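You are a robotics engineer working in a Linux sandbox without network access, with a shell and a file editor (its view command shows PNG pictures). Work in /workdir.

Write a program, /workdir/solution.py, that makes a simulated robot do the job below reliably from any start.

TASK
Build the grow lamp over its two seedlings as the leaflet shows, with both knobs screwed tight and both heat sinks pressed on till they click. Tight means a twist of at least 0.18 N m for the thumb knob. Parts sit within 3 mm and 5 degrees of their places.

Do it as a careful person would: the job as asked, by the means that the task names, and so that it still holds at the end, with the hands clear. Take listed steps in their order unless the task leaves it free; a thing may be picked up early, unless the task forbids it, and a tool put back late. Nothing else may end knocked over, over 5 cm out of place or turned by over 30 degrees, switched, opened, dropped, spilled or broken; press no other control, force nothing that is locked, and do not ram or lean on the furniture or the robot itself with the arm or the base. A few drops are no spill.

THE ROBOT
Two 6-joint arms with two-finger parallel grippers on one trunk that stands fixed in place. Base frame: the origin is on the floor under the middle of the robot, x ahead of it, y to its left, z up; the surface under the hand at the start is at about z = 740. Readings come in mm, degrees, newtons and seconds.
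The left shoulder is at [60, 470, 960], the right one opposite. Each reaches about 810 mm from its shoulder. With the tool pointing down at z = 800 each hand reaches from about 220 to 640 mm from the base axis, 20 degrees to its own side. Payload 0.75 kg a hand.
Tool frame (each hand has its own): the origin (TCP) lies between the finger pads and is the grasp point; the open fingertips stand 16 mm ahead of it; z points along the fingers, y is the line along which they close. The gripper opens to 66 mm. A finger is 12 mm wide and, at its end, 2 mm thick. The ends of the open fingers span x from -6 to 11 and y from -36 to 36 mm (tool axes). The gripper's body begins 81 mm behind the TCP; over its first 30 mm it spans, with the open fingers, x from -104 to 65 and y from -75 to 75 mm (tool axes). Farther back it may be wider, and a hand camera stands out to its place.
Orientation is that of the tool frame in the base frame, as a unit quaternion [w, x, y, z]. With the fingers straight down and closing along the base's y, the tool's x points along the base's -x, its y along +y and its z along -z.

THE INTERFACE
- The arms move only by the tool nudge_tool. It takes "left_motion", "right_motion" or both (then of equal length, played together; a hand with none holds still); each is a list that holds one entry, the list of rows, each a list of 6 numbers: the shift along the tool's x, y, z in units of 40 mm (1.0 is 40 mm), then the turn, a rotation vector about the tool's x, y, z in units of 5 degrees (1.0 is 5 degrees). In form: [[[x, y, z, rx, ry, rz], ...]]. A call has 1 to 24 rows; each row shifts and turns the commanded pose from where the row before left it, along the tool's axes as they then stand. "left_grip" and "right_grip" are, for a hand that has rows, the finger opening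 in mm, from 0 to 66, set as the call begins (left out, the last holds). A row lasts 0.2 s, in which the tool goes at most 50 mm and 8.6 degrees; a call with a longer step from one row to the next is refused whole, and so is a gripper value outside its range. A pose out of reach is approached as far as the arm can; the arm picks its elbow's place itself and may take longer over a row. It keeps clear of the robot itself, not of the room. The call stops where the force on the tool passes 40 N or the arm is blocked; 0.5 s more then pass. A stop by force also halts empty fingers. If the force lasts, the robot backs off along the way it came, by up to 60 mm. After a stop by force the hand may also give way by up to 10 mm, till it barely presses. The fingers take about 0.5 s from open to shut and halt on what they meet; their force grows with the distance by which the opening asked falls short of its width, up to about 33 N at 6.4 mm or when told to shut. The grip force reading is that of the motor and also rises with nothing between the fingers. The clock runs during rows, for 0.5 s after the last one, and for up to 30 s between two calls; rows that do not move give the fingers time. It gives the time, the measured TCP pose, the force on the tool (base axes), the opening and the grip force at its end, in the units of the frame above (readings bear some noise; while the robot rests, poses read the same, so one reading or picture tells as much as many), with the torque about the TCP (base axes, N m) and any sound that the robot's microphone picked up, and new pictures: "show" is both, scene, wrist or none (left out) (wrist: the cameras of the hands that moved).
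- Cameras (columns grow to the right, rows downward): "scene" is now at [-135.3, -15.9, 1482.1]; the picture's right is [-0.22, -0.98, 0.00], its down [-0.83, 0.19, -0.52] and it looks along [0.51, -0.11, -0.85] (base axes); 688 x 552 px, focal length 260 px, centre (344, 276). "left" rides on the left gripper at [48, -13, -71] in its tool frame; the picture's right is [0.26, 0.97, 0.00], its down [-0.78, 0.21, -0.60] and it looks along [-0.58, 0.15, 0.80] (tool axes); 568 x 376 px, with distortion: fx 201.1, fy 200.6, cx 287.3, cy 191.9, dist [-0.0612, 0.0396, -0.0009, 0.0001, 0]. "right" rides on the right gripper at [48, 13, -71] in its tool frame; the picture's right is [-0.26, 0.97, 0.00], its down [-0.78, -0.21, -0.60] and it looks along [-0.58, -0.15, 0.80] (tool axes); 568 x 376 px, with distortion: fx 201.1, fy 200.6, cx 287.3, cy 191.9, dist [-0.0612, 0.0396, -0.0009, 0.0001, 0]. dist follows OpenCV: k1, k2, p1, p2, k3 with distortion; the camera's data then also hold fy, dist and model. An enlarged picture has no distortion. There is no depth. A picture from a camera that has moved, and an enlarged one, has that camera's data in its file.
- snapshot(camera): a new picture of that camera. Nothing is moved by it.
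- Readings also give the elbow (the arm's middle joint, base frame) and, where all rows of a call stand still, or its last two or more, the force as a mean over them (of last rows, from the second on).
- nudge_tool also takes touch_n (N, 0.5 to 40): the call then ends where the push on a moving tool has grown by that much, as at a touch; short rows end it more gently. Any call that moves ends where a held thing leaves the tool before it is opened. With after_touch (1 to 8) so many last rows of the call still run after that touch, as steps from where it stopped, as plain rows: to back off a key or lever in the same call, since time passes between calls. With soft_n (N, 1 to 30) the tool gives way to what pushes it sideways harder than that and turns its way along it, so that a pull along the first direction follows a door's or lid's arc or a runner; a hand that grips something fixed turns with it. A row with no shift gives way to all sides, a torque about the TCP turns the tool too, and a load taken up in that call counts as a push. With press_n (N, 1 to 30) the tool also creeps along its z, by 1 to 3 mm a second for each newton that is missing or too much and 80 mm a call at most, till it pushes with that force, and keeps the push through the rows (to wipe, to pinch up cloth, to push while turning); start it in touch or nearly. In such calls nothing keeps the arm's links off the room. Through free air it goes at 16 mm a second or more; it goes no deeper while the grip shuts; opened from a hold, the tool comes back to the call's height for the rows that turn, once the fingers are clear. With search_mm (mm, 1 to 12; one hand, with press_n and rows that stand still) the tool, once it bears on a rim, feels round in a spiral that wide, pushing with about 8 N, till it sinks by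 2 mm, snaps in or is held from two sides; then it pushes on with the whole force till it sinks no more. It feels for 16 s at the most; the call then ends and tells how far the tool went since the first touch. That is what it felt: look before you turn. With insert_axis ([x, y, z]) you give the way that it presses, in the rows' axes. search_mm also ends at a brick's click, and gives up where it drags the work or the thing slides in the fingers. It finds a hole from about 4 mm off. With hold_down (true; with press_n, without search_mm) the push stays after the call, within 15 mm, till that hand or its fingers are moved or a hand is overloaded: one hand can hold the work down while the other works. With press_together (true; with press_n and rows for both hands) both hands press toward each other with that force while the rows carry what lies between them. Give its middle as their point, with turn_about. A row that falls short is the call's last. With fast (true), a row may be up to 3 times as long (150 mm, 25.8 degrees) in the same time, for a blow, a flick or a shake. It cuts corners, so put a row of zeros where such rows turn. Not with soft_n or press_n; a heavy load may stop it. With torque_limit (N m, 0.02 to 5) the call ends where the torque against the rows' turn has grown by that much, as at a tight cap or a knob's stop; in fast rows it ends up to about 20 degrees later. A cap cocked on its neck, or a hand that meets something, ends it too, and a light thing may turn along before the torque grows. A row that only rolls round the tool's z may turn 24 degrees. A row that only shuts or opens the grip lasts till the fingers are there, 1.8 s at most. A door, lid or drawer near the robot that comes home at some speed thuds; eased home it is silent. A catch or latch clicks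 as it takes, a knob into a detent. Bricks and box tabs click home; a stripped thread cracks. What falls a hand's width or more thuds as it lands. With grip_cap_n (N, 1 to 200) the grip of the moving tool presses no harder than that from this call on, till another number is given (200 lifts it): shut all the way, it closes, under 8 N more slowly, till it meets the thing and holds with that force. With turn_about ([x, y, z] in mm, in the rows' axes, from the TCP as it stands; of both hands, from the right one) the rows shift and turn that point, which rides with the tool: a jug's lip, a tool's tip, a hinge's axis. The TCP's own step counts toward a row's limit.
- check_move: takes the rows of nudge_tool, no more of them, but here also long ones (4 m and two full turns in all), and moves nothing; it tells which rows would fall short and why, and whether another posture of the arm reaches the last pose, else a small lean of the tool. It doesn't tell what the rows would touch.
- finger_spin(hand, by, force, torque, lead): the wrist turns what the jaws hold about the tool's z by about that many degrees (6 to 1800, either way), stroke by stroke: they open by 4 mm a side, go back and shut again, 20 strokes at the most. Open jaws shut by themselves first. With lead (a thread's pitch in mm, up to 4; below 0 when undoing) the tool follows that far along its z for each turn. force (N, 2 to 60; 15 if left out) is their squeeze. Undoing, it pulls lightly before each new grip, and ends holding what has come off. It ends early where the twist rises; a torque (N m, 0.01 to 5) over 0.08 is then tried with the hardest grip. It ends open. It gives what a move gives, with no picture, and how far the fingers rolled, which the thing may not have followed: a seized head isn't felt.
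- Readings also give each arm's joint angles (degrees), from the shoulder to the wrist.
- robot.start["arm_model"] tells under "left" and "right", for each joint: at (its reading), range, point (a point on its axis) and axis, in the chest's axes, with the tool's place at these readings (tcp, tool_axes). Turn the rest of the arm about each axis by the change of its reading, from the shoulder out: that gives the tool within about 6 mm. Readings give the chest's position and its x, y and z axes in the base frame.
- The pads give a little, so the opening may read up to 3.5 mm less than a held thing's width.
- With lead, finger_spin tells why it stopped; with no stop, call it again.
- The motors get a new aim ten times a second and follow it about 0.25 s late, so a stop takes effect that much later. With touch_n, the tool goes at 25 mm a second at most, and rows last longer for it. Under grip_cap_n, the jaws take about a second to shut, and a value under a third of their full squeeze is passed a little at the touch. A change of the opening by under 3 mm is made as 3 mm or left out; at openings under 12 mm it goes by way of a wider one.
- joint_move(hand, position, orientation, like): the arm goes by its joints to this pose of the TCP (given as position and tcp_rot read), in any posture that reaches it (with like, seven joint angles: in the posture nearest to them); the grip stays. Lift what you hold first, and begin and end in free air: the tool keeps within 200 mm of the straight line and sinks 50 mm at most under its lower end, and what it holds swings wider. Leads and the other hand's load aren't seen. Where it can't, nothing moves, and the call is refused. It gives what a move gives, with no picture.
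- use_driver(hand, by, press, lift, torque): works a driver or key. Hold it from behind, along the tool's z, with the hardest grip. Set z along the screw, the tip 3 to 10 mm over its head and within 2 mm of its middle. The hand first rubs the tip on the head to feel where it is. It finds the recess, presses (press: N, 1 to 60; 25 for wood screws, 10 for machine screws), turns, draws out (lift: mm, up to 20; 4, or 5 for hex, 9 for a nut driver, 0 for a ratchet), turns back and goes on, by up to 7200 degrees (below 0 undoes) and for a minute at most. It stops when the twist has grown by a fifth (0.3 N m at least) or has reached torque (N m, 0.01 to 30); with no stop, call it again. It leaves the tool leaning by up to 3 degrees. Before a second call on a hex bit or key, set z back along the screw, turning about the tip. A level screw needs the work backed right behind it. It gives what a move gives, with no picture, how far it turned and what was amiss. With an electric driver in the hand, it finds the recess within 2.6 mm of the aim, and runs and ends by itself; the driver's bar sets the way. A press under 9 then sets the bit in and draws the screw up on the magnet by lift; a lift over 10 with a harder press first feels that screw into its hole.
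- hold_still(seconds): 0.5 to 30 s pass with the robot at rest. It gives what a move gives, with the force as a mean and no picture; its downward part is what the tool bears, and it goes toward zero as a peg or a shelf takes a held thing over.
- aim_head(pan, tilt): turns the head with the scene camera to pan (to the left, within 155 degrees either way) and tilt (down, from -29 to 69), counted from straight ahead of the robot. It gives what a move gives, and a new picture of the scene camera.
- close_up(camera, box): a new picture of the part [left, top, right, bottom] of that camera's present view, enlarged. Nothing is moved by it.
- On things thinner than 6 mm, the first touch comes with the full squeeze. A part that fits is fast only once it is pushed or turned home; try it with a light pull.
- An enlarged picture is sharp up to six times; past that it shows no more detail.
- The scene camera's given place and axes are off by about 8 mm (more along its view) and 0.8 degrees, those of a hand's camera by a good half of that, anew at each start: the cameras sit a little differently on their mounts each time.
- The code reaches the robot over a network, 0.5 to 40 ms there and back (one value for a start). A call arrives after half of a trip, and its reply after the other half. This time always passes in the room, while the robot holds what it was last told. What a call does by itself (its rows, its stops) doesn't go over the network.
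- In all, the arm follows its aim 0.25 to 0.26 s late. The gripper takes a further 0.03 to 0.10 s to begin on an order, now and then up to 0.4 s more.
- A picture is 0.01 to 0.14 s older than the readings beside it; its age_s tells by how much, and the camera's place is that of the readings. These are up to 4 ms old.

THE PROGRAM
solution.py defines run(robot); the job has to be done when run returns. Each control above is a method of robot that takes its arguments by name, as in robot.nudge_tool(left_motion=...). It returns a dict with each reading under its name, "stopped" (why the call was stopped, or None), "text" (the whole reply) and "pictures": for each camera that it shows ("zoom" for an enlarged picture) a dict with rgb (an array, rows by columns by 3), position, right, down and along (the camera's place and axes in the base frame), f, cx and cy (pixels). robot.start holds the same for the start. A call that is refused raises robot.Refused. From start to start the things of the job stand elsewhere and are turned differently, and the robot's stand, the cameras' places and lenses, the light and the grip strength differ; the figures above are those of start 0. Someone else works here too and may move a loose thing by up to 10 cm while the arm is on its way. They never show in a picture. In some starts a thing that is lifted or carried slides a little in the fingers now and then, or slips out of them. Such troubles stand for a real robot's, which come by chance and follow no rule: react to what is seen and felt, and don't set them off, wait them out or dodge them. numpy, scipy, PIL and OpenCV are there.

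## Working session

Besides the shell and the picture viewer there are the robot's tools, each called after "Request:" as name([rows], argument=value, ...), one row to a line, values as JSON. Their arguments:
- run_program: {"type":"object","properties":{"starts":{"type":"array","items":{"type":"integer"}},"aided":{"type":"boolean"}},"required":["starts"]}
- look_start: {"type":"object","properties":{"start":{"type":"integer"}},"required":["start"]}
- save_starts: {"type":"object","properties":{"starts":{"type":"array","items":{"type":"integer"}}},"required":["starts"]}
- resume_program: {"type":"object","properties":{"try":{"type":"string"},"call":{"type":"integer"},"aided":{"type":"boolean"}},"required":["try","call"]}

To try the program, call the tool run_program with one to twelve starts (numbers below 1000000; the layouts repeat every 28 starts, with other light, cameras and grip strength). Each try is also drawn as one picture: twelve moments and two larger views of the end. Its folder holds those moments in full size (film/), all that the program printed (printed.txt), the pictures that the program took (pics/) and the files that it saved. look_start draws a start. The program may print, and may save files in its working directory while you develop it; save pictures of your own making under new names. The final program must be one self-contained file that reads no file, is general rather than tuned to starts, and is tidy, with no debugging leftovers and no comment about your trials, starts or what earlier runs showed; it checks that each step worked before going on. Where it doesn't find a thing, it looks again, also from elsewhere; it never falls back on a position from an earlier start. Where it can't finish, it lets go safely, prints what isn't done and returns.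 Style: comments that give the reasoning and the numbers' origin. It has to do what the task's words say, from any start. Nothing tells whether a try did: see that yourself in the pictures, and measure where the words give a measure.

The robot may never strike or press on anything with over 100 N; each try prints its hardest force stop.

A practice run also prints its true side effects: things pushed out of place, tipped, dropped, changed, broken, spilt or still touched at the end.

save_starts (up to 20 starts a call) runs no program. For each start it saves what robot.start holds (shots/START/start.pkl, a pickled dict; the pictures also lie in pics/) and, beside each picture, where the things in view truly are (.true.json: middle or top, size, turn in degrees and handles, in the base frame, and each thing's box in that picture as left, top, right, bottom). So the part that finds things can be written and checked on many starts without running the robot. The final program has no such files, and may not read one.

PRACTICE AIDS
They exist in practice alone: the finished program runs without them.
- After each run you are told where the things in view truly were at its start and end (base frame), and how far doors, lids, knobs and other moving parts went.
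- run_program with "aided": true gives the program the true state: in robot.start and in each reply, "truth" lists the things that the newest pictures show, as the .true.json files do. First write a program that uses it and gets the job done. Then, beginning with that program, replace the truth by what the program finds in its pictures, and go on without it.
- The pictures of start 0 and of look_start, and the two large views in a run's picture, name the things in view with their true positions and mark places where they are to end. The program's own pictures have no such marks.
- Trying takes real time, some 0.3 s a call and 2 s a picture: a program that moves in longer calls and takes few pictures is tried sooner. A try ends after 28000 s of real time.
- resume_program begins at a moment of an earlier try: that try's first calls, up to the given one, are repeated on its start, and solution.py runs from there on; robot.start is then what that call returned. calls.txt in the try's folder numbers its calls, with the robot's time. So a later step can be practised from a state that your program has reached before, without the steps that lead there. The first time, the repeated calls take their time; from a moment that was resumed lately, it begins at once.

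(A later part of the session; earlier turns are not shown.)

```bash
cd /workdir && ls src dev && wc -l src/*.py && cat build.sh && cat src/00_head.py src/10*.py src/15_parts.py
```

```text
dev:
an3.py
an5.py
an6.py
an7.py
base.py
d1.py
d2.py
d3.py
d4.py
d5.py
d6.py
data.py
e1.py
e2.py
e3.py
e4.py
e5.py
e6.py
geo1.py
geo2.py
joints.py
k1.py
kin0.py
lib0.py
poses1.pkl
rect.py
s1.py
sheet.py
show.py
src_v1
stub.py
sv.py
t1.py
t2.py
t3.py
vis0.py
wrap.py
x_knob.py
x_probe.py

src:
00_head.py
10_shapes.py
15_parts.py
20_vision.py
30_arm.py
40_rig.py
45_survey.py
50_plan.py
55_handling.py
60_job.py
   93 src/00_head.py
  145 src/10_shapes.py
  133 src/15_parts.py
  172 src/20_vision.py
  182 src/30_arm.py
  217 src/40_rig.py
  172 src/45_survey.py
  202 src/50_plan.py
  172 src/55_handling.py
   38 src/60_job.py
 1526 total
#!/bin/bash
# build.sh [final] | [-s checkpoint.bin] [-n stop_after] [-q] [extra.py]
cd /workdir
if [ "$1" = final ]; then cat src/*.py > solution.py; exit; fi
S=""; N=99; V=True; X=""
while [ $# -gt 0 ]; do case $1 in -s) S=$(base64 -w0 $2); python3 -c "import pickle,zlib;print('resume at call',pickle.loads(zlib.decompress(open('$2','rb').read()))['n'])"; shift;; -n) N=$2; shift;; -q) V=False;; *) X=$1;; esac; shift; done
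{ cat src/*.py; echo; echo "STATE='$S'; STOP_AFTER=$N; VERBOSE=$V; TRACED='mount pick put lower let_go find_again calibrate screw press draw_nearer recover survey set_upright'.split()"; cat dev/wrap.py $X; } > solution.py
python3 -c "exec(open('solution.py').read())"
import copy
import itertools
import re

import cv2
import numpy as np
from scipy import ndimage
from scipy.optimize import least_squares
from scipy.spatial.transform import Rotation

inv = np.linalg.inv
norm = np.linalg.norm
TABLE = 740.0  # height of the work top (task text)
UP = np.array([0.0, 0.0, 1.0])


class Trouble(Exception):
    """A step did not work out."""


# ---------------------------------------------------------------- poses (mm, degrees)

def turn(vector):
    return cv2.Rodrigues(np.radians(np.asarray(vector, float)))[0]


def turn_of(rot):
    return np.degrees(Rotation.from_matrix(rot).as_rotvec())


def pose(at=(0, 0, 0), by=(0, 0, 0)):
    """4x4 pose from a position and a rotation (vector or matrix)."""
    m = np.eye(4)
    m[:3, :3] = by if np.ndim(by) == 2 else turn(by)
    m[:3, 3] = at
    return m


def apply(m, points):
    return np.asarray(points) @ m[:3, :3].T + m[:3, 3]


def shifted(m, by):
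    return pose(by) @ m


def raised(m, height):
    return shifted(m, height * UP)


def yaw_of(m):
    return np.degrees(np.arctan2(m[1, 0], m[0, 0]))


def tilt_of(m):
    return np.degrees(np.arccos(np.clip(m[2, 2], -1, 1)))


def upright(at, yaw=0.0):
    return pose(at, (0, 0, yaw))


def standing(m):
    return upright(m[:3, 3], yaw_of(m))


def swivel(point, angle):
    """A turn about the upright line through a point."""
    return upright(point, angle) @ pose(-np.asarray(point))


def wrap(angle, period=360.0):
    return (angle + period / 2) % period - period / 2


def between(a, b, part):
    """The pose that part of the straight way from a to b."""
    return pose(a[:3, 3] + part * (b[:3, 3] - a[:3, 3]),
                turn(part * turn_of(b[:3, :3] @ a[:3, :3].T)) @ a[:3, :3])


def span_of(a, b):
    """The length of that way; a degree of turn counts as 5 mm."""
    return max(norm(b[:3, 3] - a[:3, 3]), 5 * norm(turn_of(a[:3, :3].T @ b[:3, :3])))


def tool_pose(at, heading=0.0, lean=0.0):
    """Fingers down, then leant towards heading; they close level, across the heading.

    The hand camera looks along the heading. With a positive lean it hangs under the fingers.
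    """
    return pose(at, turn((0, 0, heading)) @ turn((0, 180 - lean, 0)))


# ---------------------------------------------------------------- shapes

# In Lab: the direction in which each colour differs from the table and the other parts.
BLACK, WHITE, GREEN, BLUE = (-1, 0, 0), (0.6, 0, -0.8), (-0.3, -0.95, 0), (-0.5, 0, -0.87)
PINK, CLAY, WOOD, STEEL = (0, 0.87, -0.5), (-0.45, 0.85, 0.25), (-0.7, 0.3, 0.65), (0, 0, 0)


class Edges:
    """Edge samples: place, direction, outward direction, expected colour step, weight."""

    def __init__(self, table):
        self.table = table
        self.at, self.along, self.out, self.hue = (table[:, i:i + 3] for i in (0, 3, 6, 9))
        self.weight = table[:, 12]

    def only(self, keep):
        return Edges(self.table[keep])


class Solid:
    """A profile swept round an upright axis, or round a rectangle of half sizes core.

    The profile runs counter-clockwise in (radius, height). Each point carries the weight of its ring of
    edges where that is an outline and where it is a crease, and that of the side edges up to the next point.
    lobes is the height of eight waves round it; bevel is how much its rounded corners lack.
    """

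    def __init__(self, hue, profile, at=(0, 0), core=None, spacing=2.5, lobes=0.0, bevel=0.0):
        self.hue, self.at, self.core = hue, np.array([*at, 0.0]), core
        self.spacing, self.lobes, self.bevel = spacing, lobes, bevel
        self.profile = np.array([[*point, 0, 0, 0][:5] for point in profile], float)
        self.corner = self.profile[:, :2].min(0) - 0.2
        cells = np.round((self.profile[:, :2] - self.corner) * 10).astype(np.int32)
        filled = cv2.fillPoly(np.zeros(cells.max(0)[::-1] + 3, np.uint8), [cells], 1)
        self.filled = cv2.erode(filled, np.ones((3, 3), np.uint8)) > 0
        self.hull = np.vstack([self.ring(r, z)[0] + self.at for r, z in self.profile[:, :2] if r > 0])

    def radius(self, points):
        x, y = points[..., 0] - self.at[0], points[..., 1] - self.at[1]
        if self.core is None:
            return np.hypot(x, y) - (self.lobes and self.lobes * np.cos(8 * np.arctan2(y, x)))
        return np.maximum(np.maximum(np.abs(x) - self.core[0], np.abs(y) - self.core[1]), 0)

    def contains(self, points):
        rows, columns = self.filled.shape
        r = np.clip((np.maximum(self.radius(points), 0.2) - self.corner[0]) * 10 + 0.5, 0, columns - 1)
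        z = np.clip((points[..., 2] - self.corner[1]) * 10 + 0.5, 0, rows - 1)
        return self.filled[z.astype(int), r.astype(int)]

    def ring(self, r, z):
        """Points round the solid and the level outward direction at each."""
        if self.core is None:
            angle = np.linspace(0, 2 * np.pi, max(12, int(2 * np.pi * r / self.spacing)), endpoint=False)
            out = np.column_stack([np.cos(angle), np.sin(angle), 0 * angle])
            points = (r + self.lobes * np.cos(8 * angle))[:, None] * out + z * UP
            out = np.cross(np.roll(points, -1, 0) - np.roll(points, 1, 0), UP) if self.lobes else out
            return points, out / norm(out, axis=1)[:, None]
        points, outs = [], []
        for axis, sign in itertools.product((0, 1), (-1, 1)):
            half = self.core[1 - axis] + r
            count = max(3, int(2 * half / self.spacing))
            out = np.tile(sign * np.eye(3)[axis], (count, 1))
            points.append((self.core[axis] + r) * out + z * UP
                          + np.outer(np.linspace(-half, half, count + 2)[1:-1], np.eye(3)[1 - axis]))
            outs.append(out)
        return np.vstack(points), np.vstack(outs)

    def edges(self, eye):
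        """Rows of edge samples that face the eye; an edge is an outline where only one of its faces does."""
        eye, rows = eye - self.at, [np.zeros((0, 13))]

        def add(points, along, first, second, outline, crease):
            facing = sum(((eye - points) * face).sum(1) > 0 for face in (first, second))
            weight = np.choose(facing, [0, outline, crease])
            rows.append(np.column_stack([points + self.at, along + 0 * points, first + second + 0 * points,
                                         np.outer(facing == 1, self.hue), weight])[weight > 0])

        run = np.roll(self.profile[:, :2], -1, 0) - self.profile[:, :2]
        normals = run[:, ::-1] * (1, -1) / norm(run, axis=1)[:, None]
        for i, (r, z, outline, crease, side) in enumerate(self.profile):
            (nr, nz), (dr, dz) = normals[i], run[i]
            if outline or crease:
                points, out = self.ring(r, z)
                add(points, np.cross(UP, out), normals[i - 1, 0] * out + normals[i - 1, 1] * UP, nr * out + nz * UP,
                    outline, crease)
            if not side:
                continue
            part = np.linspace(0, 1, max(2, int(norm(run[i]) / self.spacing)) + 2)[1:-1, None]
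            if self.core is not None:
                for sx, sy in itertools.product((-1, 1), (-1, 1)):
                    out = np.array([sx, sy, 0])
                    points = out * (*self.core, 0) + (r + part * dr - self.bevel) * out + (z + part * dz) * UP
                    add(points, dr * out + dz * UP, np.array([sx * nr, 0, nz]), np.array([0, sy * nr, nz]), side,
                        0.3 * side)
                continue
            grazing = (r - nz * (eye[2] - z) / nr) / np.hypot(*eye[:2])
            for sign in (-1, 1) if abs(grazing) < 0.9 else ():
                angle = np.arctan2(eye[1], eye[0]) + sign * np.arccos(grazing)
                out = np.array([np.cos(angle), np.sin(angle), 0])
                row = np.r_[dr * out + dz * UP, nr * out + nz * UP, self.hue, side]
                rows.append(np.column_stack([self.at + (r + part * dr) * out + (z + part * dz) * UP,
                                             np.tile(row, (len(part), 1))]))
        return np.vstack(rows)


class Shape:
    """Solids with upright bores (x, y, radius) through them. The origin is the middle of the foot."""

    def __init__(self, *solids, bores=()):
        self.solids, self.bores = solids, bores
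        self.hull = np.vstack([solid.hull for solid in solids])
        self.low, self.high = self.hull.min(0) - 0.5, self.hull.max(0) + 0.5

    def contains(self, points, hue=None):
        inside = np.zeros(points.shape[:-1], bool)
        for solid in self.solids:
            if hue is None or solid.hue == hue:
                inside |= solid.contains(points)
        for x, y, r in self.bores:
            inside &= np.hypot(points[..., 0] - x, points[..., 1] - y) > r + 0.1
        return inside

    def hides(self, points, eye, hue=None, sign=1):
        """Whether the shape lies on the way from each point to the eye (sign -1: behind the point)."""
        ray = sign * (eye - points) / norm(eye - points, axis=1)[:, None] + 1e-9
        ends = np.sort([(self.low - points) / ray, (self.high - points) / ray], axis=0)
        enter, leave = np.maximum(ends[0].max(1), 0.8), ends[1].min(1)
        hit = enter < leave
        depth = enter[hit, None] + np.outer((leave - enter)[hit], np.linspace(0, 1, 40) ** 1.5)
        hit[hit] = self.contains(points[hit, None] + depth[..., None] * ray[hit, None], hue).any(1)
        return hit

    def edges(self, eye):
        tables = []
        for solid in self.solids:
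            edges = Edges(solid.edges(eye))
            # An outline that lies over more of the same colour is only a crease.
            own = edges.hue.any(1) & self.hides(edges.at + 0.5 * edges.out, eye, solid.hue, -1)
            edges.hue[own] = 0
            edges.weight[own] *= 0.4
            tables.append(edges.table)
        edges = Edges(np.vstack(tables))
        return edges.only(~self.hides(edges.at + 0.1 * edges.out, eye))



# ---------------------------------------------------------------- the parts (sizes measured in close-ups)

HOLE, STUD = 52.0, 118.0  # from the lamp's middle to its big holes and to its posts
PLATE, SHOULDER, POST_TOP, BAR_TOP = 14.5, 140.0, 164.0, 14.0


class Kind:
    """A sort of part: its shape, and how it is gripped.

    symmetry is the turn that leaves it looking the same (0: round); keyed says that its turn counts at its
    place. tip is the lowest height on it that the fingertips may go to; headings and offsets list the grips.
    """

    def __init__(self, name, shape, symmetry=0, keyed=False, width=0.0, tip=0.0, headings=range(0, 360, 15),
                 offsets=(0,), force=200, bulk=None, fill=0.5):
        self.name, self.shape, self.symmetry, self.keyed = name, shape, symmetry, keyed
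        self.width, self.tip, self.headings, self.offsets, self.force = width, tip, headings, offsets, force
        self.bulk = [solid.hull for solid in shape.solids + ((bulk,) if bulk else ())]
        self.height = max(hull[:, 2].max() for hull in self.bulk)
        self.radius, self.fill = norm(shape.hull[:, :2], axis=1).max(), fill
        self.opening = min(66.0, width + 20)
        self.hover = self.height - tip + 12  # how far above the grip the open fingers are clear of it
        self.per_mm = np.degrees(1 / max(shape.high[0], 25))  # the turn that moves its ends by 1 mm
        self.surround = 35 if name == "bar" else shape.high[0] * 1.25 + 15  # how much round its place is looked at

    def grip(self, heading, lean, offset=0.0):
        """The tool's pose in the part's frame. The pads bear 9 mm ahead of the TCP and end 16 mm ahead of it."""
        c, s = np.cos(np.radians(lean)), np.sin(np.radians(lean))
        return upright((0, 0, 0), heading) @ tool_pose((-offset - 9 * s, 0, self.tip + 16 * c + 6 * s), 0, lean)


BASE = Kind("base", Shape(
    Solid(WHITE, [(0, 0), (3.6, 0), (6, 2.4, .4), (6, PLATE - 2.4, .4), (3.6, PLATE, .4), (0, PLATE)],
          core=(130, 44), spacing=6),
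    Solid(WHITE, [(5.8, 14), (9, 14), (9, 20.5, .2, .2), (5.8, 20.5, .2, .3)], core=(90, 33), spacing=6),
    *[Solid(BLACK, [(10.3, 10), (14.3, 10), (14.3, PLATE, 1, 1, 1), (14.3, 38, 1, .5), (12.3, 38, 0, .3),
                    (10.3, 36, 0, .3)], (x, 0), (0, 0)) for x in (-STUD, STUD)]), 180)

SAUCER = Kind("saucer", Shape(
    Solid(GREEN, [(0, 0), (7.3, 0), (8, 1, 1), (8, 12.2, 1), (7.2, 13, 1), (5.3, 13, 0, .3), (5.3, 2.5), (0, 2.5)],
          core=(87, 30), spacing=4),
    *[Solid(GREEN, [(21.4, 2.5, 0, .2), (24, 2.5, 0, .2), (24, 12.5, .7, .7), (21.4, 12.5, .7, .7)], (x, 0))
      for x in (-HOLE, HOLE)],
    Solid(GREEN, [(0, 2.5), (6, 2.5), (6, 33.3, .4, .3), (0, 34)], core=(0, 9.5))),
    180, True, width=12, tip=14, headings=(90, 270))

# Only the pot is fitted in pictures, but its leaves take room. It is thin plastic, so the grip is capped.
POT = Kind("pot", Shape(
    Solid(CLAY, [(0, 0), (20.1, 0, 1, 0, 1), (24.3, 38.5), (26.2, 38.5, 1, .3, 1), (26.2, 50.5, 1, .5),
                 (24.1, 50.5, 0, 1), (24.1, 46), (0, 46)])),
    width=52.4, tip=33, force=15, fill=0.12, bulk=Solid(GREEN, [(0, 50), (30, 50), (30, 80), (0, 80)]))

POST = Kind("post", Shape(
    Solid(STEEL, [(0, 0), (9.7, .3, 1, .5), (10, 1, 0, 0, .5), (10, SHOULDER - 1), (9.7, SHOULDER - .3, 1, .5),
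                  (9, SHOULDER), (0, SHOULDER)], core=(0, 0), bevel=0.28),
    Solid(STEEL, [(0, SHOULDER), (3.9, SHOULDER, 0, 0, .5), (3.9, 162, .3, 0, .5), (2.95, POST_TOP, 1, .5),
                  (0, POST_TOP)], spacing=1.2)),
    90, True, width=20, tip=105, headings=(0, 90, 180, 270))

HOLDER = Kind("post holder", Shape(
    Solid(WOOD, [(0, 0), (5, 0, 1), (5, 10, 1, .3), (0, 10)], core=(17, 53), spacing=4),
    *[Solid(WOOD, [(11.7, 9), (16.7, 9, 0, 0, .5), (16.7, 28, .5, .5), (11.7, 28, 0, .7)], (0, y), (0, 0))
      for y in (-33, 33)]), 180, fill=0.2)

BAR_BORES = [(sign * x, 0, r) for sign in (-1, 1) for x, r in ((HOLE, 18.2), (STUD, 4.2))]
BAR = Kind("bar", Shape(
    Solid(WHITE, [(0, 0), (5, 0, .7, 0, .5), (5, BAR_TOP, .7, .3), (0, BAR_TOP)], core=(129, 21), spacing=5),
    *[Solid(WHITE, [(r, 0, .3, .3), (r + 2, 0), (r + 2, BAR_TOP), (r, BAR_TOP, 1, 1)], (x, y), spacing=1 + r / 12)
      for x, y, r in BAR_BORES], bores=BAR_BORES),
    180, True, width=52, tip=1.5, headings=(0, 180), offsets=(0, 30, 60, 90, 115))

KNOB = Kind("knob", Shape(
    Solid(BLACK, [(0, 0), (9, 0, 1, .5, 1), (9, 15), (0, 15)], spacing=1.5),
    Solid(BLACK, [(0, 13.5), (13.8, 13.5, 1, .2), (13.8, 24.8, 1, .2), (12.6, 26, 1, .2), (0, 26)],
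          spacing=1.2, lobes=0.7)),
    45, width=28.5, tip=11)

SHADE = Kind("shade", Shape(
    Solid(BLACK, [(14, 0), (16.4, 0, 1), (17.9, 1.5, 1, 0, 1), (17.9, 26), (23, 26, 1, .2, 1), (23, 37, 1, .4),
                  (20, 37, 0, .2, 1), (20, 42.5, 1, .2), (18.5, 44, 1, .4), (14.5, 44, 0, .3), (13.3, 42.8, 0, .3),
                  (13.3, 36), (8.8, 36, .5, .3), (8.8, 26, .5, .3)])),
    width=46, tip=27.5)

MODULE = Kind("light module", Shape(
    Solid(PINK, [(0, 0), (12, 0, 1), (13, 1, 1, 0, 1), (13, 17, 1, .2), (12, 18, 1, .2), (9, 18, 0, 1),
                 (6, 18, 0, 1), (3, 18, 0, 1), (0, 18)], spacing=2)),
    width=26, tip=9)

SINK = Kind("heat sink", Shape(
    Solid(BLUE, [(0, 17), (20.4, 17), (20.4, 0), (24, 0, 1, .5, 1), (24, 22, 1, .3), (0, 22)]),
    *[Solid(BLUE, [(0, 21), (1, 21, 0, 0, .3), (1, 31, .7, .4), (0, 31)], (6 * i, 0), (0, half - 1), spacing=3.5)
      for i, half in enumerate((14, 19.7, 22.6, 23.6, 22.6, 19.7, 14), -3)]),
    180, True, width=48, tip=4)

# Sections of one finger: z, x from and to, y from and to (outwards from its pad); tool axes.
FINGER = [(17, -6.5, 7.5, 0, 3), (-25, -17, 19, 1.5, 20), (-50, -24, 26, 3, 29), (-64, -28, 30, 4, 31)]


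def finger_sections(gap, side):
    return np.array([[(x, side * (gap / 2 + y), z) for x in (x0, x1) for y in (y0, y1)]
                     for z, x0, x1, y0, y1 in FINGER], float)


def grid(*spans, pitch=14.0):
    """Points that fill a box."""
    return np.array(list(itertools.product(*[np.linspace(a, b, int(np.ceil((b - a) / pitch)) + 1) for a, b in spans])))


# The gripper behind its fingers, with some room to spare: finger rail, camera bracket, camera, motor.
BODY = np.vstack([grid((-36, 36), (-80, 80), (-74, -74)), grid((-24, 24), (-80, 80), (-112, -112)),
                  grid((-109, -36), (-48, 48), (-76, -76)), grid((-109, -109), (-48, 48), (-140, -90)),
                  grid((40, 70), (-36, 36), (-60, -60)), grid((72, 72), (-36, 36), (-115, -74)),
                  grid((45, 45), (-42, 42), (-225, -120))])


def gripper_points(gap):
    corners = np.array([finger_sections(gap, side) for side in (-1, 1)])
    fingers = np.linspace(corners[:, :-1], corners[:, 1:], 4).reshape(-1, 3)
    return np.vstack([fingers - (0, 0, 1), BODY])


class Thing:
    """A part as last seen."""

    def __init__(self, kind, m):
        self.kind, self.pose = kind, m
        self.measured = self.fitted = False  # seen by a hand's camera; built in

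    @property
    def at(self):
        return self.pose[:3, 3]
```

```bash
cd /workdir && cat src/20_vision.py src/30_arm.py
```

```text
# ---------------------------------------------------------------- pictures and outline fitting

SEEN = 0.45  # the share of an outline that must lie on edges; a wrong match gets about 0.3


def camera_pose(picture):
    u, _, v = np.linalg.svd(np.column_stack([picture["right"], picture["down"], picture["along"]]))
    return pose(picture["position"], u @ v)


def jogged(m, step, frame):
    """The pose m moved by a step (shifts, turns) given in that frame of the part."""
    return m @ frame @ pose(step[:3], step[3:]) @ inv(frame)


class View:
    """An enlarged (so undistorted) picture, with the camera's pose and whatever blocks its sight."""

    def __init__(self, picture, camera):
        self.rgb = picture["rgb"]
        self.lab = cv2.cvtColor(self.rgb.astype(np.float32) / 255, cv2.COLOR_RGB2Lab)
        self.f = picture["f"]
        self.middle = np.array([picture["cx"], picture["cy"]]) - 0.5
        self.size = np.array(self.rgb.shape[1::-1])
        self.camera = camera
        self.blocked = np.zeros(self.rgb.shape[:2], np.uint8)

    def pixels(self, points, camera=None):
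        seen = apply(inv(self.camera if camera is None else camera), points)
        return self.middle + self.f * seen[..., :2] / np.maximum(seen[..., 2:], 5.0)

    def block(self, corners):
        """Mark the picture of a convex body as not to be trusted."""
        hull = cv2.convexHull(np.clip(self.pixels(corners), -2e4, 2e4).astype(np.int32))
        cv2.fillConvexPoly(self.blocked, hull, 1)

    def open_at(self, uv):
        x, y = np.clip(np.round(uv), 0, self.size - 1).astype(int).T
        return (uv > 3).all(1) & (uv < self.size - 4).all(1) & (self.blocked[y, x] == 0)

    def on_plane(self, uv, height):
        ray = self.camera[:3, :3] @ np.append((np.asarray(uv) - self.middle) / self.f, 1)
        return self.camera[:3, 3] + ray * (height - self.camera[2, 3]) / ray[2]

    def scale(self, point):
        """Pixels per mm at that point."""
        return self.f / max(apply(inv(self.camera), point)[2], 20.0)

    def outline(self, shape, m, others=()):
        """The edges of the shape at pose m that this view shows: samples, pixels, outward normals."""
        eye = self.camera[:3, 3]
        edges = shape.edges(apply(inv(m), eye))
        points = apply(m, edges.at)
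        uv = self.pixels(points)
        keep = self.open_at(uv)
        for other, where in others:
            keep[keep] = ~other.hides(apply(inv(where), points[keep]), apply(inv(where), eye))
        edges, points, uv = edges.only(keep), points[keep], uv[keep]
        along = self.pixels(points + 0.05 * edges.along @ m[:3, :3].T) - uv
        normal = along[:, ::-1] * (1, -1) / (norm(along, axis=1)[:, None] + 1e-9)
        outward = self.pixels(points + 0.05 * edges.out @ m[:3, :3].T) - uv
        return edges, uv, normal * np.where((normal * outward).sum(1) < 0, -1, 1)[:, None]

    def find_edges(self, edges, uv, normal, span):
        """Look span pixels either way along each normal; gives the offsets and strengths of the best steps."""
        steps = np.arange(-span - 2, span + 2.01, 0.5)
        profile = 0
        for aside in (-2, -1, 0, 1, 2):
            at = (uv + aside * normal[:, ::-1] * (1, -1))[:, None] + steps[:, None] * normal[:, None]
            profile = profile + cv2.remap(self.lab, at.astype(np.float32), None, cv2.INTER_LINEAR,
                                          borderMode=cv2.BORDER_REPLICATE) / 5
        change, steps = profile[:, :-4] - profile[:, 4:], steps[2:-2]
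        # Against other things a part's colour says which way the step must go; a crease may go either way.
        strength = np.where(edges.hue.any(1)[:, None], np.maximum((change * edges.hue[:, None]).sum(2), 0),
                            norm(change, axis=2))
        peak = np.zeros(strength.shape, bool)
        peak[:, 1:-1] = (strength[:, 1:-1] >= strength[:, 2:]) & (strength[:, 1:-1] > strength[:, :-2])
        best = np.clip((np.sqrt(strength) * peak * np.exp(-(steps / span) ** 2)).argmax(1), 1, len(steps) - 2)
        a, b, c = (strength[np.arange(len(uv)), best + k] for k in (-1, 0, 1))
        offset = steps[best] + 0.25 * np.clip((a - c) / np.minimum(a - 2 * b + c, -1e-6), -2, 2)
        return offset, b * peak[np.arange(len(uv)), best]

    def search(self, shape, m, extent, others=(), frame=np.eye(4), budget=5000):
        """Try a grid of poses within extent of m (steps as in jogged); gives the best score and pose."""
        edges, uv, normal = self.outline(shape, m, others)
        if len(uv) < 8:
            return 0.0, m
        few = slice(None, None, len(uv) // 160 + 1)
        edges, uv, normal, extent = edges.only(few), uv[few], normal[few], np.array(extent, float)
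        # The grid is as fine as the budget allows, and the picture is blurred to match it.
        travel = extent * [np.percentile(norm(self.pixels(apply(jogged(m, d, frame), edges.at)) - uv, axis=1), 80)
                           for d in np.eye(6)]
        pitch = 1.5
        while np.prod(2 * np.round(travel / pitch) + 1) > budget:
            pitch *= 1.15
        counts = np.round(travel / pitch).astype(int)
        grid = np.array(list(itertools.product(*[np.arange(-n, n + 1) / max(n, 1) for n in counts])))
        moves = grid * extent
        turned = apply(inv(frame), edges.at) @ Rotation.from_rotvec(-moves[:, 3:], degrees=True).as_matrix()
        shrink = max(1.0, pitch / 2)
        small = cv2.resize(cv2.GaussianBlur(self.lab, (0, 0), 0.45 * pitch), None, fx=1 / shrink, fy=1 / shrink)
        gx, gy = (cv2.Sobel(small, cv2.CV_32F, dx, 1 - dx) * pitch / shrink / 6 for dx in (1, 0))
        cells = np.clip((self.pixels(apply(m @ frame, turned + moves[:, None, :3])) + 0.5) / shrink, 0,
                        np.array(small.shape[1::-1]) - 1).astype(int)
        score = np.zeros(len(moves))
        for i, ((c, s), hue, weight) in enumerate(zip(normal, edges.hue, edges.weight)):
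            x, y = gx[cells[:, i, 1], cells[:, i, 0]], gy[cells[:, i, 1], cells[:, i, 0]]
            step = np.maximum(-(c * x + s * y) @ hue, 0) if hue.any() else norm(c * x + s * y, axis=1)
            score += weight * np.tanh(np.maximum(step - norm(c * y - s * x, axis=1), 0) / 5)
        score *= (1 - 0.03 * (grid ** 2).sum(1)) / (edges.weight.sum() + 3)
        best = jogged(m, moves[score.argmax()], frame)
        if pitch > 3.5:
            return self.search(shape, best, extent * np.minimum(1.7 / np.maximum(counts, 1), 0.7), others, frame)
        return score.max(), best


def edge_weights(edges, offset, strength, span):
    """Faint edges and those far off the outline count for little."""
    return edges.weight * np.clip(strength / 8, 0, 1) / (1 + (offset / (0.3 * span)) ** 2) ** 2


def fit(views, shape, start, freedom, spans=(2.5, 1.5, 1.0, 0.7), others=(), prior=None, frame=np.eye(4)):
    """Refine a pose till the shape's edges lie on those in the views.

    freedom is how far the pose may be from the prior (steps as in jogged), spans how far
    edges are sought in each round (mm). Gives the pose, the matched share of the outline and the covariance.
    """
    m, prior, stiffness = start, start if prior is None else prior, np.diag(1 / np.square(freedom, dtype=float))
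    for span_mm in spans:
        found = []
        for view in views:
            edges, uv, normal = view.outline(shape, m, others)
            if len(uv):
                span = max(2.0, span_mm * view.scale(m[:3, 3]))
                offset, strength = view.find_edges(edges, uv, normal, span)
                found.append((view, edges, uv + offset[:, None] * normal, normal, strength, span))
        if not found:
            return m, 0.0, inv(stiffness)
        for _ in range(3):
            drift = inv(prior @ frame) @ m @ frame
            lhs, rhs = stiffness.copy(), -stiffness @ np.r_[drift[:3, 3], turn_of(drift[:3, :3])]
            matched = total = 0
            for view, edges, target, normal, strength, span in found:
                miss = [((view.pixels(apply(jogged(m, d, frame), edges.at)) - target) * normal).sum(1)
                        for d in np.vstack([np.zeros(6), 0.01 * np.eye(6)])]
                slope = (np.column_stack(miss[1:]) - miss[0][:, None]) / 0.01
                # Neighbouring samples err alike, so each is taken as good to half a search span only.
                weight = edge_weights(edges, miss[0], strength, span) / (0.5 * span) ** 2
                lhs += slope.T @ (weight[:, None] * slope)
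                rhs -= slope.T @ (weight * miss[0])
                matched += edges.weight[(np.abs(miss[0]) < 0.55 * span) & (strength > 2.5)].sum()
                total += edges.weight.sum()
            step = np.linalg.solve(lhs, rhs)
            m, share = jogged(m, step, frame), matched / (total + 3)
    return m, share, inv(lhs)



def locate(views, shape, m, extent, freedom, others=(), frame=np.eye(4)):
    """Search the first view within extent of m, then fit in all; gives what fit gives."""
    count = int(np.ceil(extent[5] / 12))  # the outline is worked out anew every 24 degrees
    yaws = (np.arange(count) * 2 + 1 - count) * extent[5] / count if count else [0]
    extent = (*extent[:5], extent[5] / max(count, 1))
    _, start = max((views[0].search(shape, jogged(m, (0, 0, 0, 0, 0, yaw), frame), extent, others, frame)
                    for yaw in yaws), key=lambda found: found[0])
    # The prior keeps the height and tilt that are expected, at the place and turn that were found.
    drift = inv(m @ frame) @ start @ frame
    prior = jogged(m, (*drift[:2, 3], 0, 0, 0, yaw_of(drift)), frame)
    pixel = 1 / views[0].scale(start[:3, 3])
    return fit(views, shape, start, freedom, np.maximum((1.6, 1.1, 0.7, 0.6), np.array((6, 4, 3, 2.5)) * pixel),
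               others, prior, frame)

# ---------------------------------------------------------------- the arms

UPPER_ARM, FOREARM, HAND = np.array([60.0, 0.0, 300.0]), 300.0, 199.8  # from arm_model
JOINT_LOW = np.array([-170, -100, 2, -170, -100, -170.0])  # arm_model's ranges, less a margin
JOINT_HIGH = np.array([170, 68, 172, 170, 120, 170.0])
STRETCH = 598.0  # shoulder to wrist; the links add up to 606, and the aim must be free to lead
# A sliding joint trails its aim by this much (degrees); the shoulder's share grows with the arm's reach.
FRICTION = np.array([0.13, 0.0, 0.40, 0.22, 0.22, 0.18])
SHOULDER_FRICTION = 0.0022  # degrees per mm of reach
SLIP = np.array([0.05, 0.09, 0.10, 0.12, 0.12, 0.12])  # scatter of where a joint sticks again (degrees)


def about_y(angle):
    c, s = np.cos(np.radians(angle)), np.sin(np.radians(angle))
    return np.array([[c, 0, s], [0, 1, 0], [-s, 0, c]])


def about_z(angle):
    c, s = np.cos(np.radians(angle)), np.sin(np.radians(angle))
    return np.array([[c, -s, 0], [s, c, 0], [0, 0, 1]])


class Arm:
    """One arm. Poses given to it and read from it are true ones, with the joints' zero errors taken out.

    The controller's aim can't be read, so it is tracked here. Each joint trails that aim by its
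    friction and sags a little; moves lead the aim by the one and learn the other as they go.
    """

    def __init__(self, rig, name):
        self.rig, self.name = rig, name
        self.sign = 1 if name == "right" else -1
        model = rig.robot.start["arm_model"][name]
        self.shoulder = np.array(model["point"][1]) + np.round(rig.robot.start["chest position"])
        self.zero = np.zeros(6)  # true joint angles less read ones
        self.bias = np.array([0, -0.4, 0.1, 0, -0.2, 0])  # aim less angle, friction aside
        self.way = np.zeros(6)  # -1 to 1: which way each joint last slid
        self.read(rig.robot.start)
        self.aim = self.chain(self.q)[2]
        self.lens = rig.robot.start["pictures"][name]
        self.nominal_mount = inv(self.aim) @ camera_pose(self.lens)
        self.mount = self.nominal_mount
        self.opening = 66.0
        self.load, self.hold = None, None  # the thing in the fingers, and its pose in the tool's frame

    def chain(self, q):
        """Joint points, joint axes and tool pose at these angles."""
        s = self.sign
        swing = about_z(s * q[0])
        elbow = self.shoulder + swing @ about_y(q[1]) @ UPPER_ARM
        fore = swing @ about_y(q[1] + q[2])
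        wrist = elbow + FOREARM * fore[:, 2]
        hand = fore @ about_z(s * q[3]) @ about_y(q[4])
        points = np.array([self.shoulder, self.shoulder, elbow, wrist, wrist, wrist])
        axes = np.array([s * UP, swing[:, 1], swing[:, 1], s * fore[:, 2], hand[:, 1], s * hand[:, 2]])
        return points, axes, pose(wrist + HAND * hand[:, 2], hand @ about_z(s * q[5]))

    def solve(self, m):
        """Joint angles for a pose, elbow up and wrist bent down; out of reach, the arm is stretched."""
        x, y, z = m[:3, 3] - HAND * m[:3, 2] - self.shoulder
        upper, span = norm(UPPER_ARM), norm([x, y, z])
        bend = np.arccos(np.clip((span ** 2 - upper ** 2 - FOREARM ** 2) / (2 * upper * FOREARM), -1, 1))
        lift = np.arctan2(np.hypot(x, y), z) - np.arctan2(FOREARM * np.sin(bend), upper + FOREARM * np.cos(bend))
        crook = np.arctan2(UPPER_ARM[0], UPPER_ARM[2])
        swing, q1, q2 = np.degrees([np.arctan2(y, x), lift - crook, bend + crook])
        r = (about_z(swing) @ about_y(q1 + q2)).T @ m[:3, :3]
        q3, q4, q5 = np.degrees([np.arctan2(r[1, 2], r[0, 2]), np.arccos(np.clip(r[2, 2], -1, 1)),
                                 np.arctan2(r[2, 1], -r[2, 0])])
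        return np.array([self.sign * swing, q1, q2, self.sign * q3, q4, self.sign * q5])

    def angles(self, m):
        """The read angles at which the tool truly stands at m."""
        return self.solve(m) - self.zero

    def true_pose(self, q):
        return self.chain(q + self.zero)[2]

    def slack(self, m):
        """How far inside its reach (mm) and joint ranges (degrees) the arm is at m; below 0 it can't."""
        if norm(m[:3, 3] - HAND * m[:3, 2] - self.shoulder) > STRETCH + 6:
            return -10.0
        q = self.angles(m)
        span = norm(self.chain(q)[0][3] - self.shoulder)
        # The wrist is kept well bent and the forearm little rolled: a straight wrist flips over.
        return min(STRETCH - span, *(q - JOINT_LOW), *(JOINT_HIGH - q), q[4] - 15, 75 - abs(q[3]))

    def read(self, reply):
        """Fuse the readings of pose (0.1 mm, 0.12 degrees) and joints (0.1 degrees) into joint angles."""
        q = np.delete(np.array(reply[self.name + "_joint angles"], float), 2)
        w, x, y, z = reply[self.name + "_tcp_rot"]
        points, axes, m = self.chain(q)
        miss = np.r_[(reply[self.name + "_position"] - m[:3, 3]) / 0.1,
                     turn_of(Rotation.from_quat([x, y, z, w]).as_matrix() @ m[:3, :3].T) / 0.12, np.zeros(6)]
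        slope = np.vstack([np.radians(np.cross(axes, m[:3, 3] - points).T) / 0.1, axes.T / 0.12, np.eye(6) / 0.1])
        self.q = q + np.linalg.lstsq(slope, miss, rcond=None)[0]
        self.gap = reply[self.name + "_finger_gap"]

    @property
    def tool(self):
        return self.true_pose(self.q)

    def send(self, aims, **options):
        """Play a list of aim poses as rows; ends at the first stop and tells why."""
        longest = 126 if options.get("fast") else 42  # a row may turn by 8.6 degrees, a fast one three times that
        aims = [between(a, b, (i + 1) / count) for a, b in zip([self.aim] + aims, aims)
                for count in [int(span_of(a, b) / longest) + 1] for i in range(count)]
        for first in range(0, len(aims), 24):
            rows, before = [], self.aim
            for aim in aims[first:first + 24]:
                step = inv(before) @ aim
                rows.append([*map(float, step[:3, 3] / 40), *map(float, turn_of(step[:3, :3]) / 5)])
                before = aim
            reply = self.rig.call("nudge_tool", **{self.name + "_motion": [rows], self.name + "_grip": self.opening},
                                  **options)
            self.aim = before
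            if reply["stopped"] or "out of reach" in reply["text"]:
                self.aim = self.chain(self.q)[2]
                return reply["stopped"] or "out of reach"
        return None

    def paced(self, path, pace):
        """The way through these joint angles cut into rows of up to pace mm, easing in and out."""
        path = np.array([self.q] + list(path))
        fine = np.vstack([path[:1]] + [np.linspace(a, b, int(np.abs(b - a).max() / 2) + 2)[1:]
                                       for a, b in zip(path, path[1:])])
        poses = [self.chain(q)[2] for q in fine]
        way = np.cumsum([0] + [span_of(a, b) + 1e-6 for a, b in zip(poses, poses[1:])])
        steps = []
        while sum(steps) < way[-1]:
            count = len(steps) + 1
            steps = [min(pace, 4 * 2.2 ** i, 2.5 * 2.0 ** (count - 1 - i)) for i in range(count)]
        marks = np.cumsum(steps) * way[-1] / sum(steps)
        return np.column_stack([np.interp(marks, way, column) for column in fine.T])

    def follow(self, path, pace=30.0, free=True, rest=0, **options):
        """Go through a list of joint angles (with no pace, one a row). In free air the sag is learnt."""
        start, before, aims = self.q, self.q, []
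        self.way *= 0.6  # a joint that is not needed is eased, or it would creep on
        for q in self.paced(path, pace) if pace else path:
            self.way = np.clip(self.way + (q - before) / 0.03, -1, 1)
            friction = FRICTION.copy()
            friction[1] = SHOULDER_FRICTION * norm((self.chain(q)[0][3] - self.shoulder)[:2])
            aims.append(self.chain(q + self.bias + self.way * friction)[2])
            before = q
        stop = self.send(aims + aims[-1:] * rest, **options)
        if free and not stop:
            driven = (np.abs(self.way) > 0.9) & (np.abs(before - start) > 0.02)
            self.bias += 0.8 * driven * np.clip(before - self.q, -1, 1)
        return stop

    def line(self, goal, pace=15.0, **options):
        """Straight to a pose."""
        here = self.tool
        count = int(span_of(here, goal) / 10) + 1
        return self.follow([self.angles(between(here, goal, (i + 1) / count)) for i in range(count)], pace, **options)

    def settle(self, goal, point=(0, 0, 0), side=0.5, height=1.5, tilt=0.7, spin=1.0, tries=5):
        """Bring that point of the tool to where the goal pose has it, within these tolerances.

        Every joint that slides adds its own scatter, so only those move that are worth it.
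        """
        weight = 1 / np.array([side, side, height, tilt, tilt, spin])
        for left in range(tries, -1, -1):
            points, axes, here = self.chain(self.q + self.zero)
            miss = weight * np.r_[apply(goal, point) - apply(here, point), turn_of(goal[:3, :3] @ here[:3, :3].T)]
            worst = max(norm(miss[:2]), *np.abs(miss[2:]))
            if worst < 1 or not left:
                return worst
            slope = weight[:, None] * np.vstack([np.radians(np.cross(axes, apply(here, point) - points).T), axes.T])
            options = []
            for used in list(itertools.product((0, 1), repeat=6))[1:]:
                part = slope * used
                step = np.linalg.solve(part.T @ part + 0.3 * np.eye(6), part.T @ miss)
                options.append((norm(miss - part @ step) ** 2 + 0.5 * norm(part * SLIP) ** 2, used, step))
            self.follow([self.q + min(options)[2]])

    def grip(self, opening, force=200, rows=1):
        self.opening = float(opening)
        self.send([self.aim] * rows, grip_cap_n=force)
        return self.gap
```

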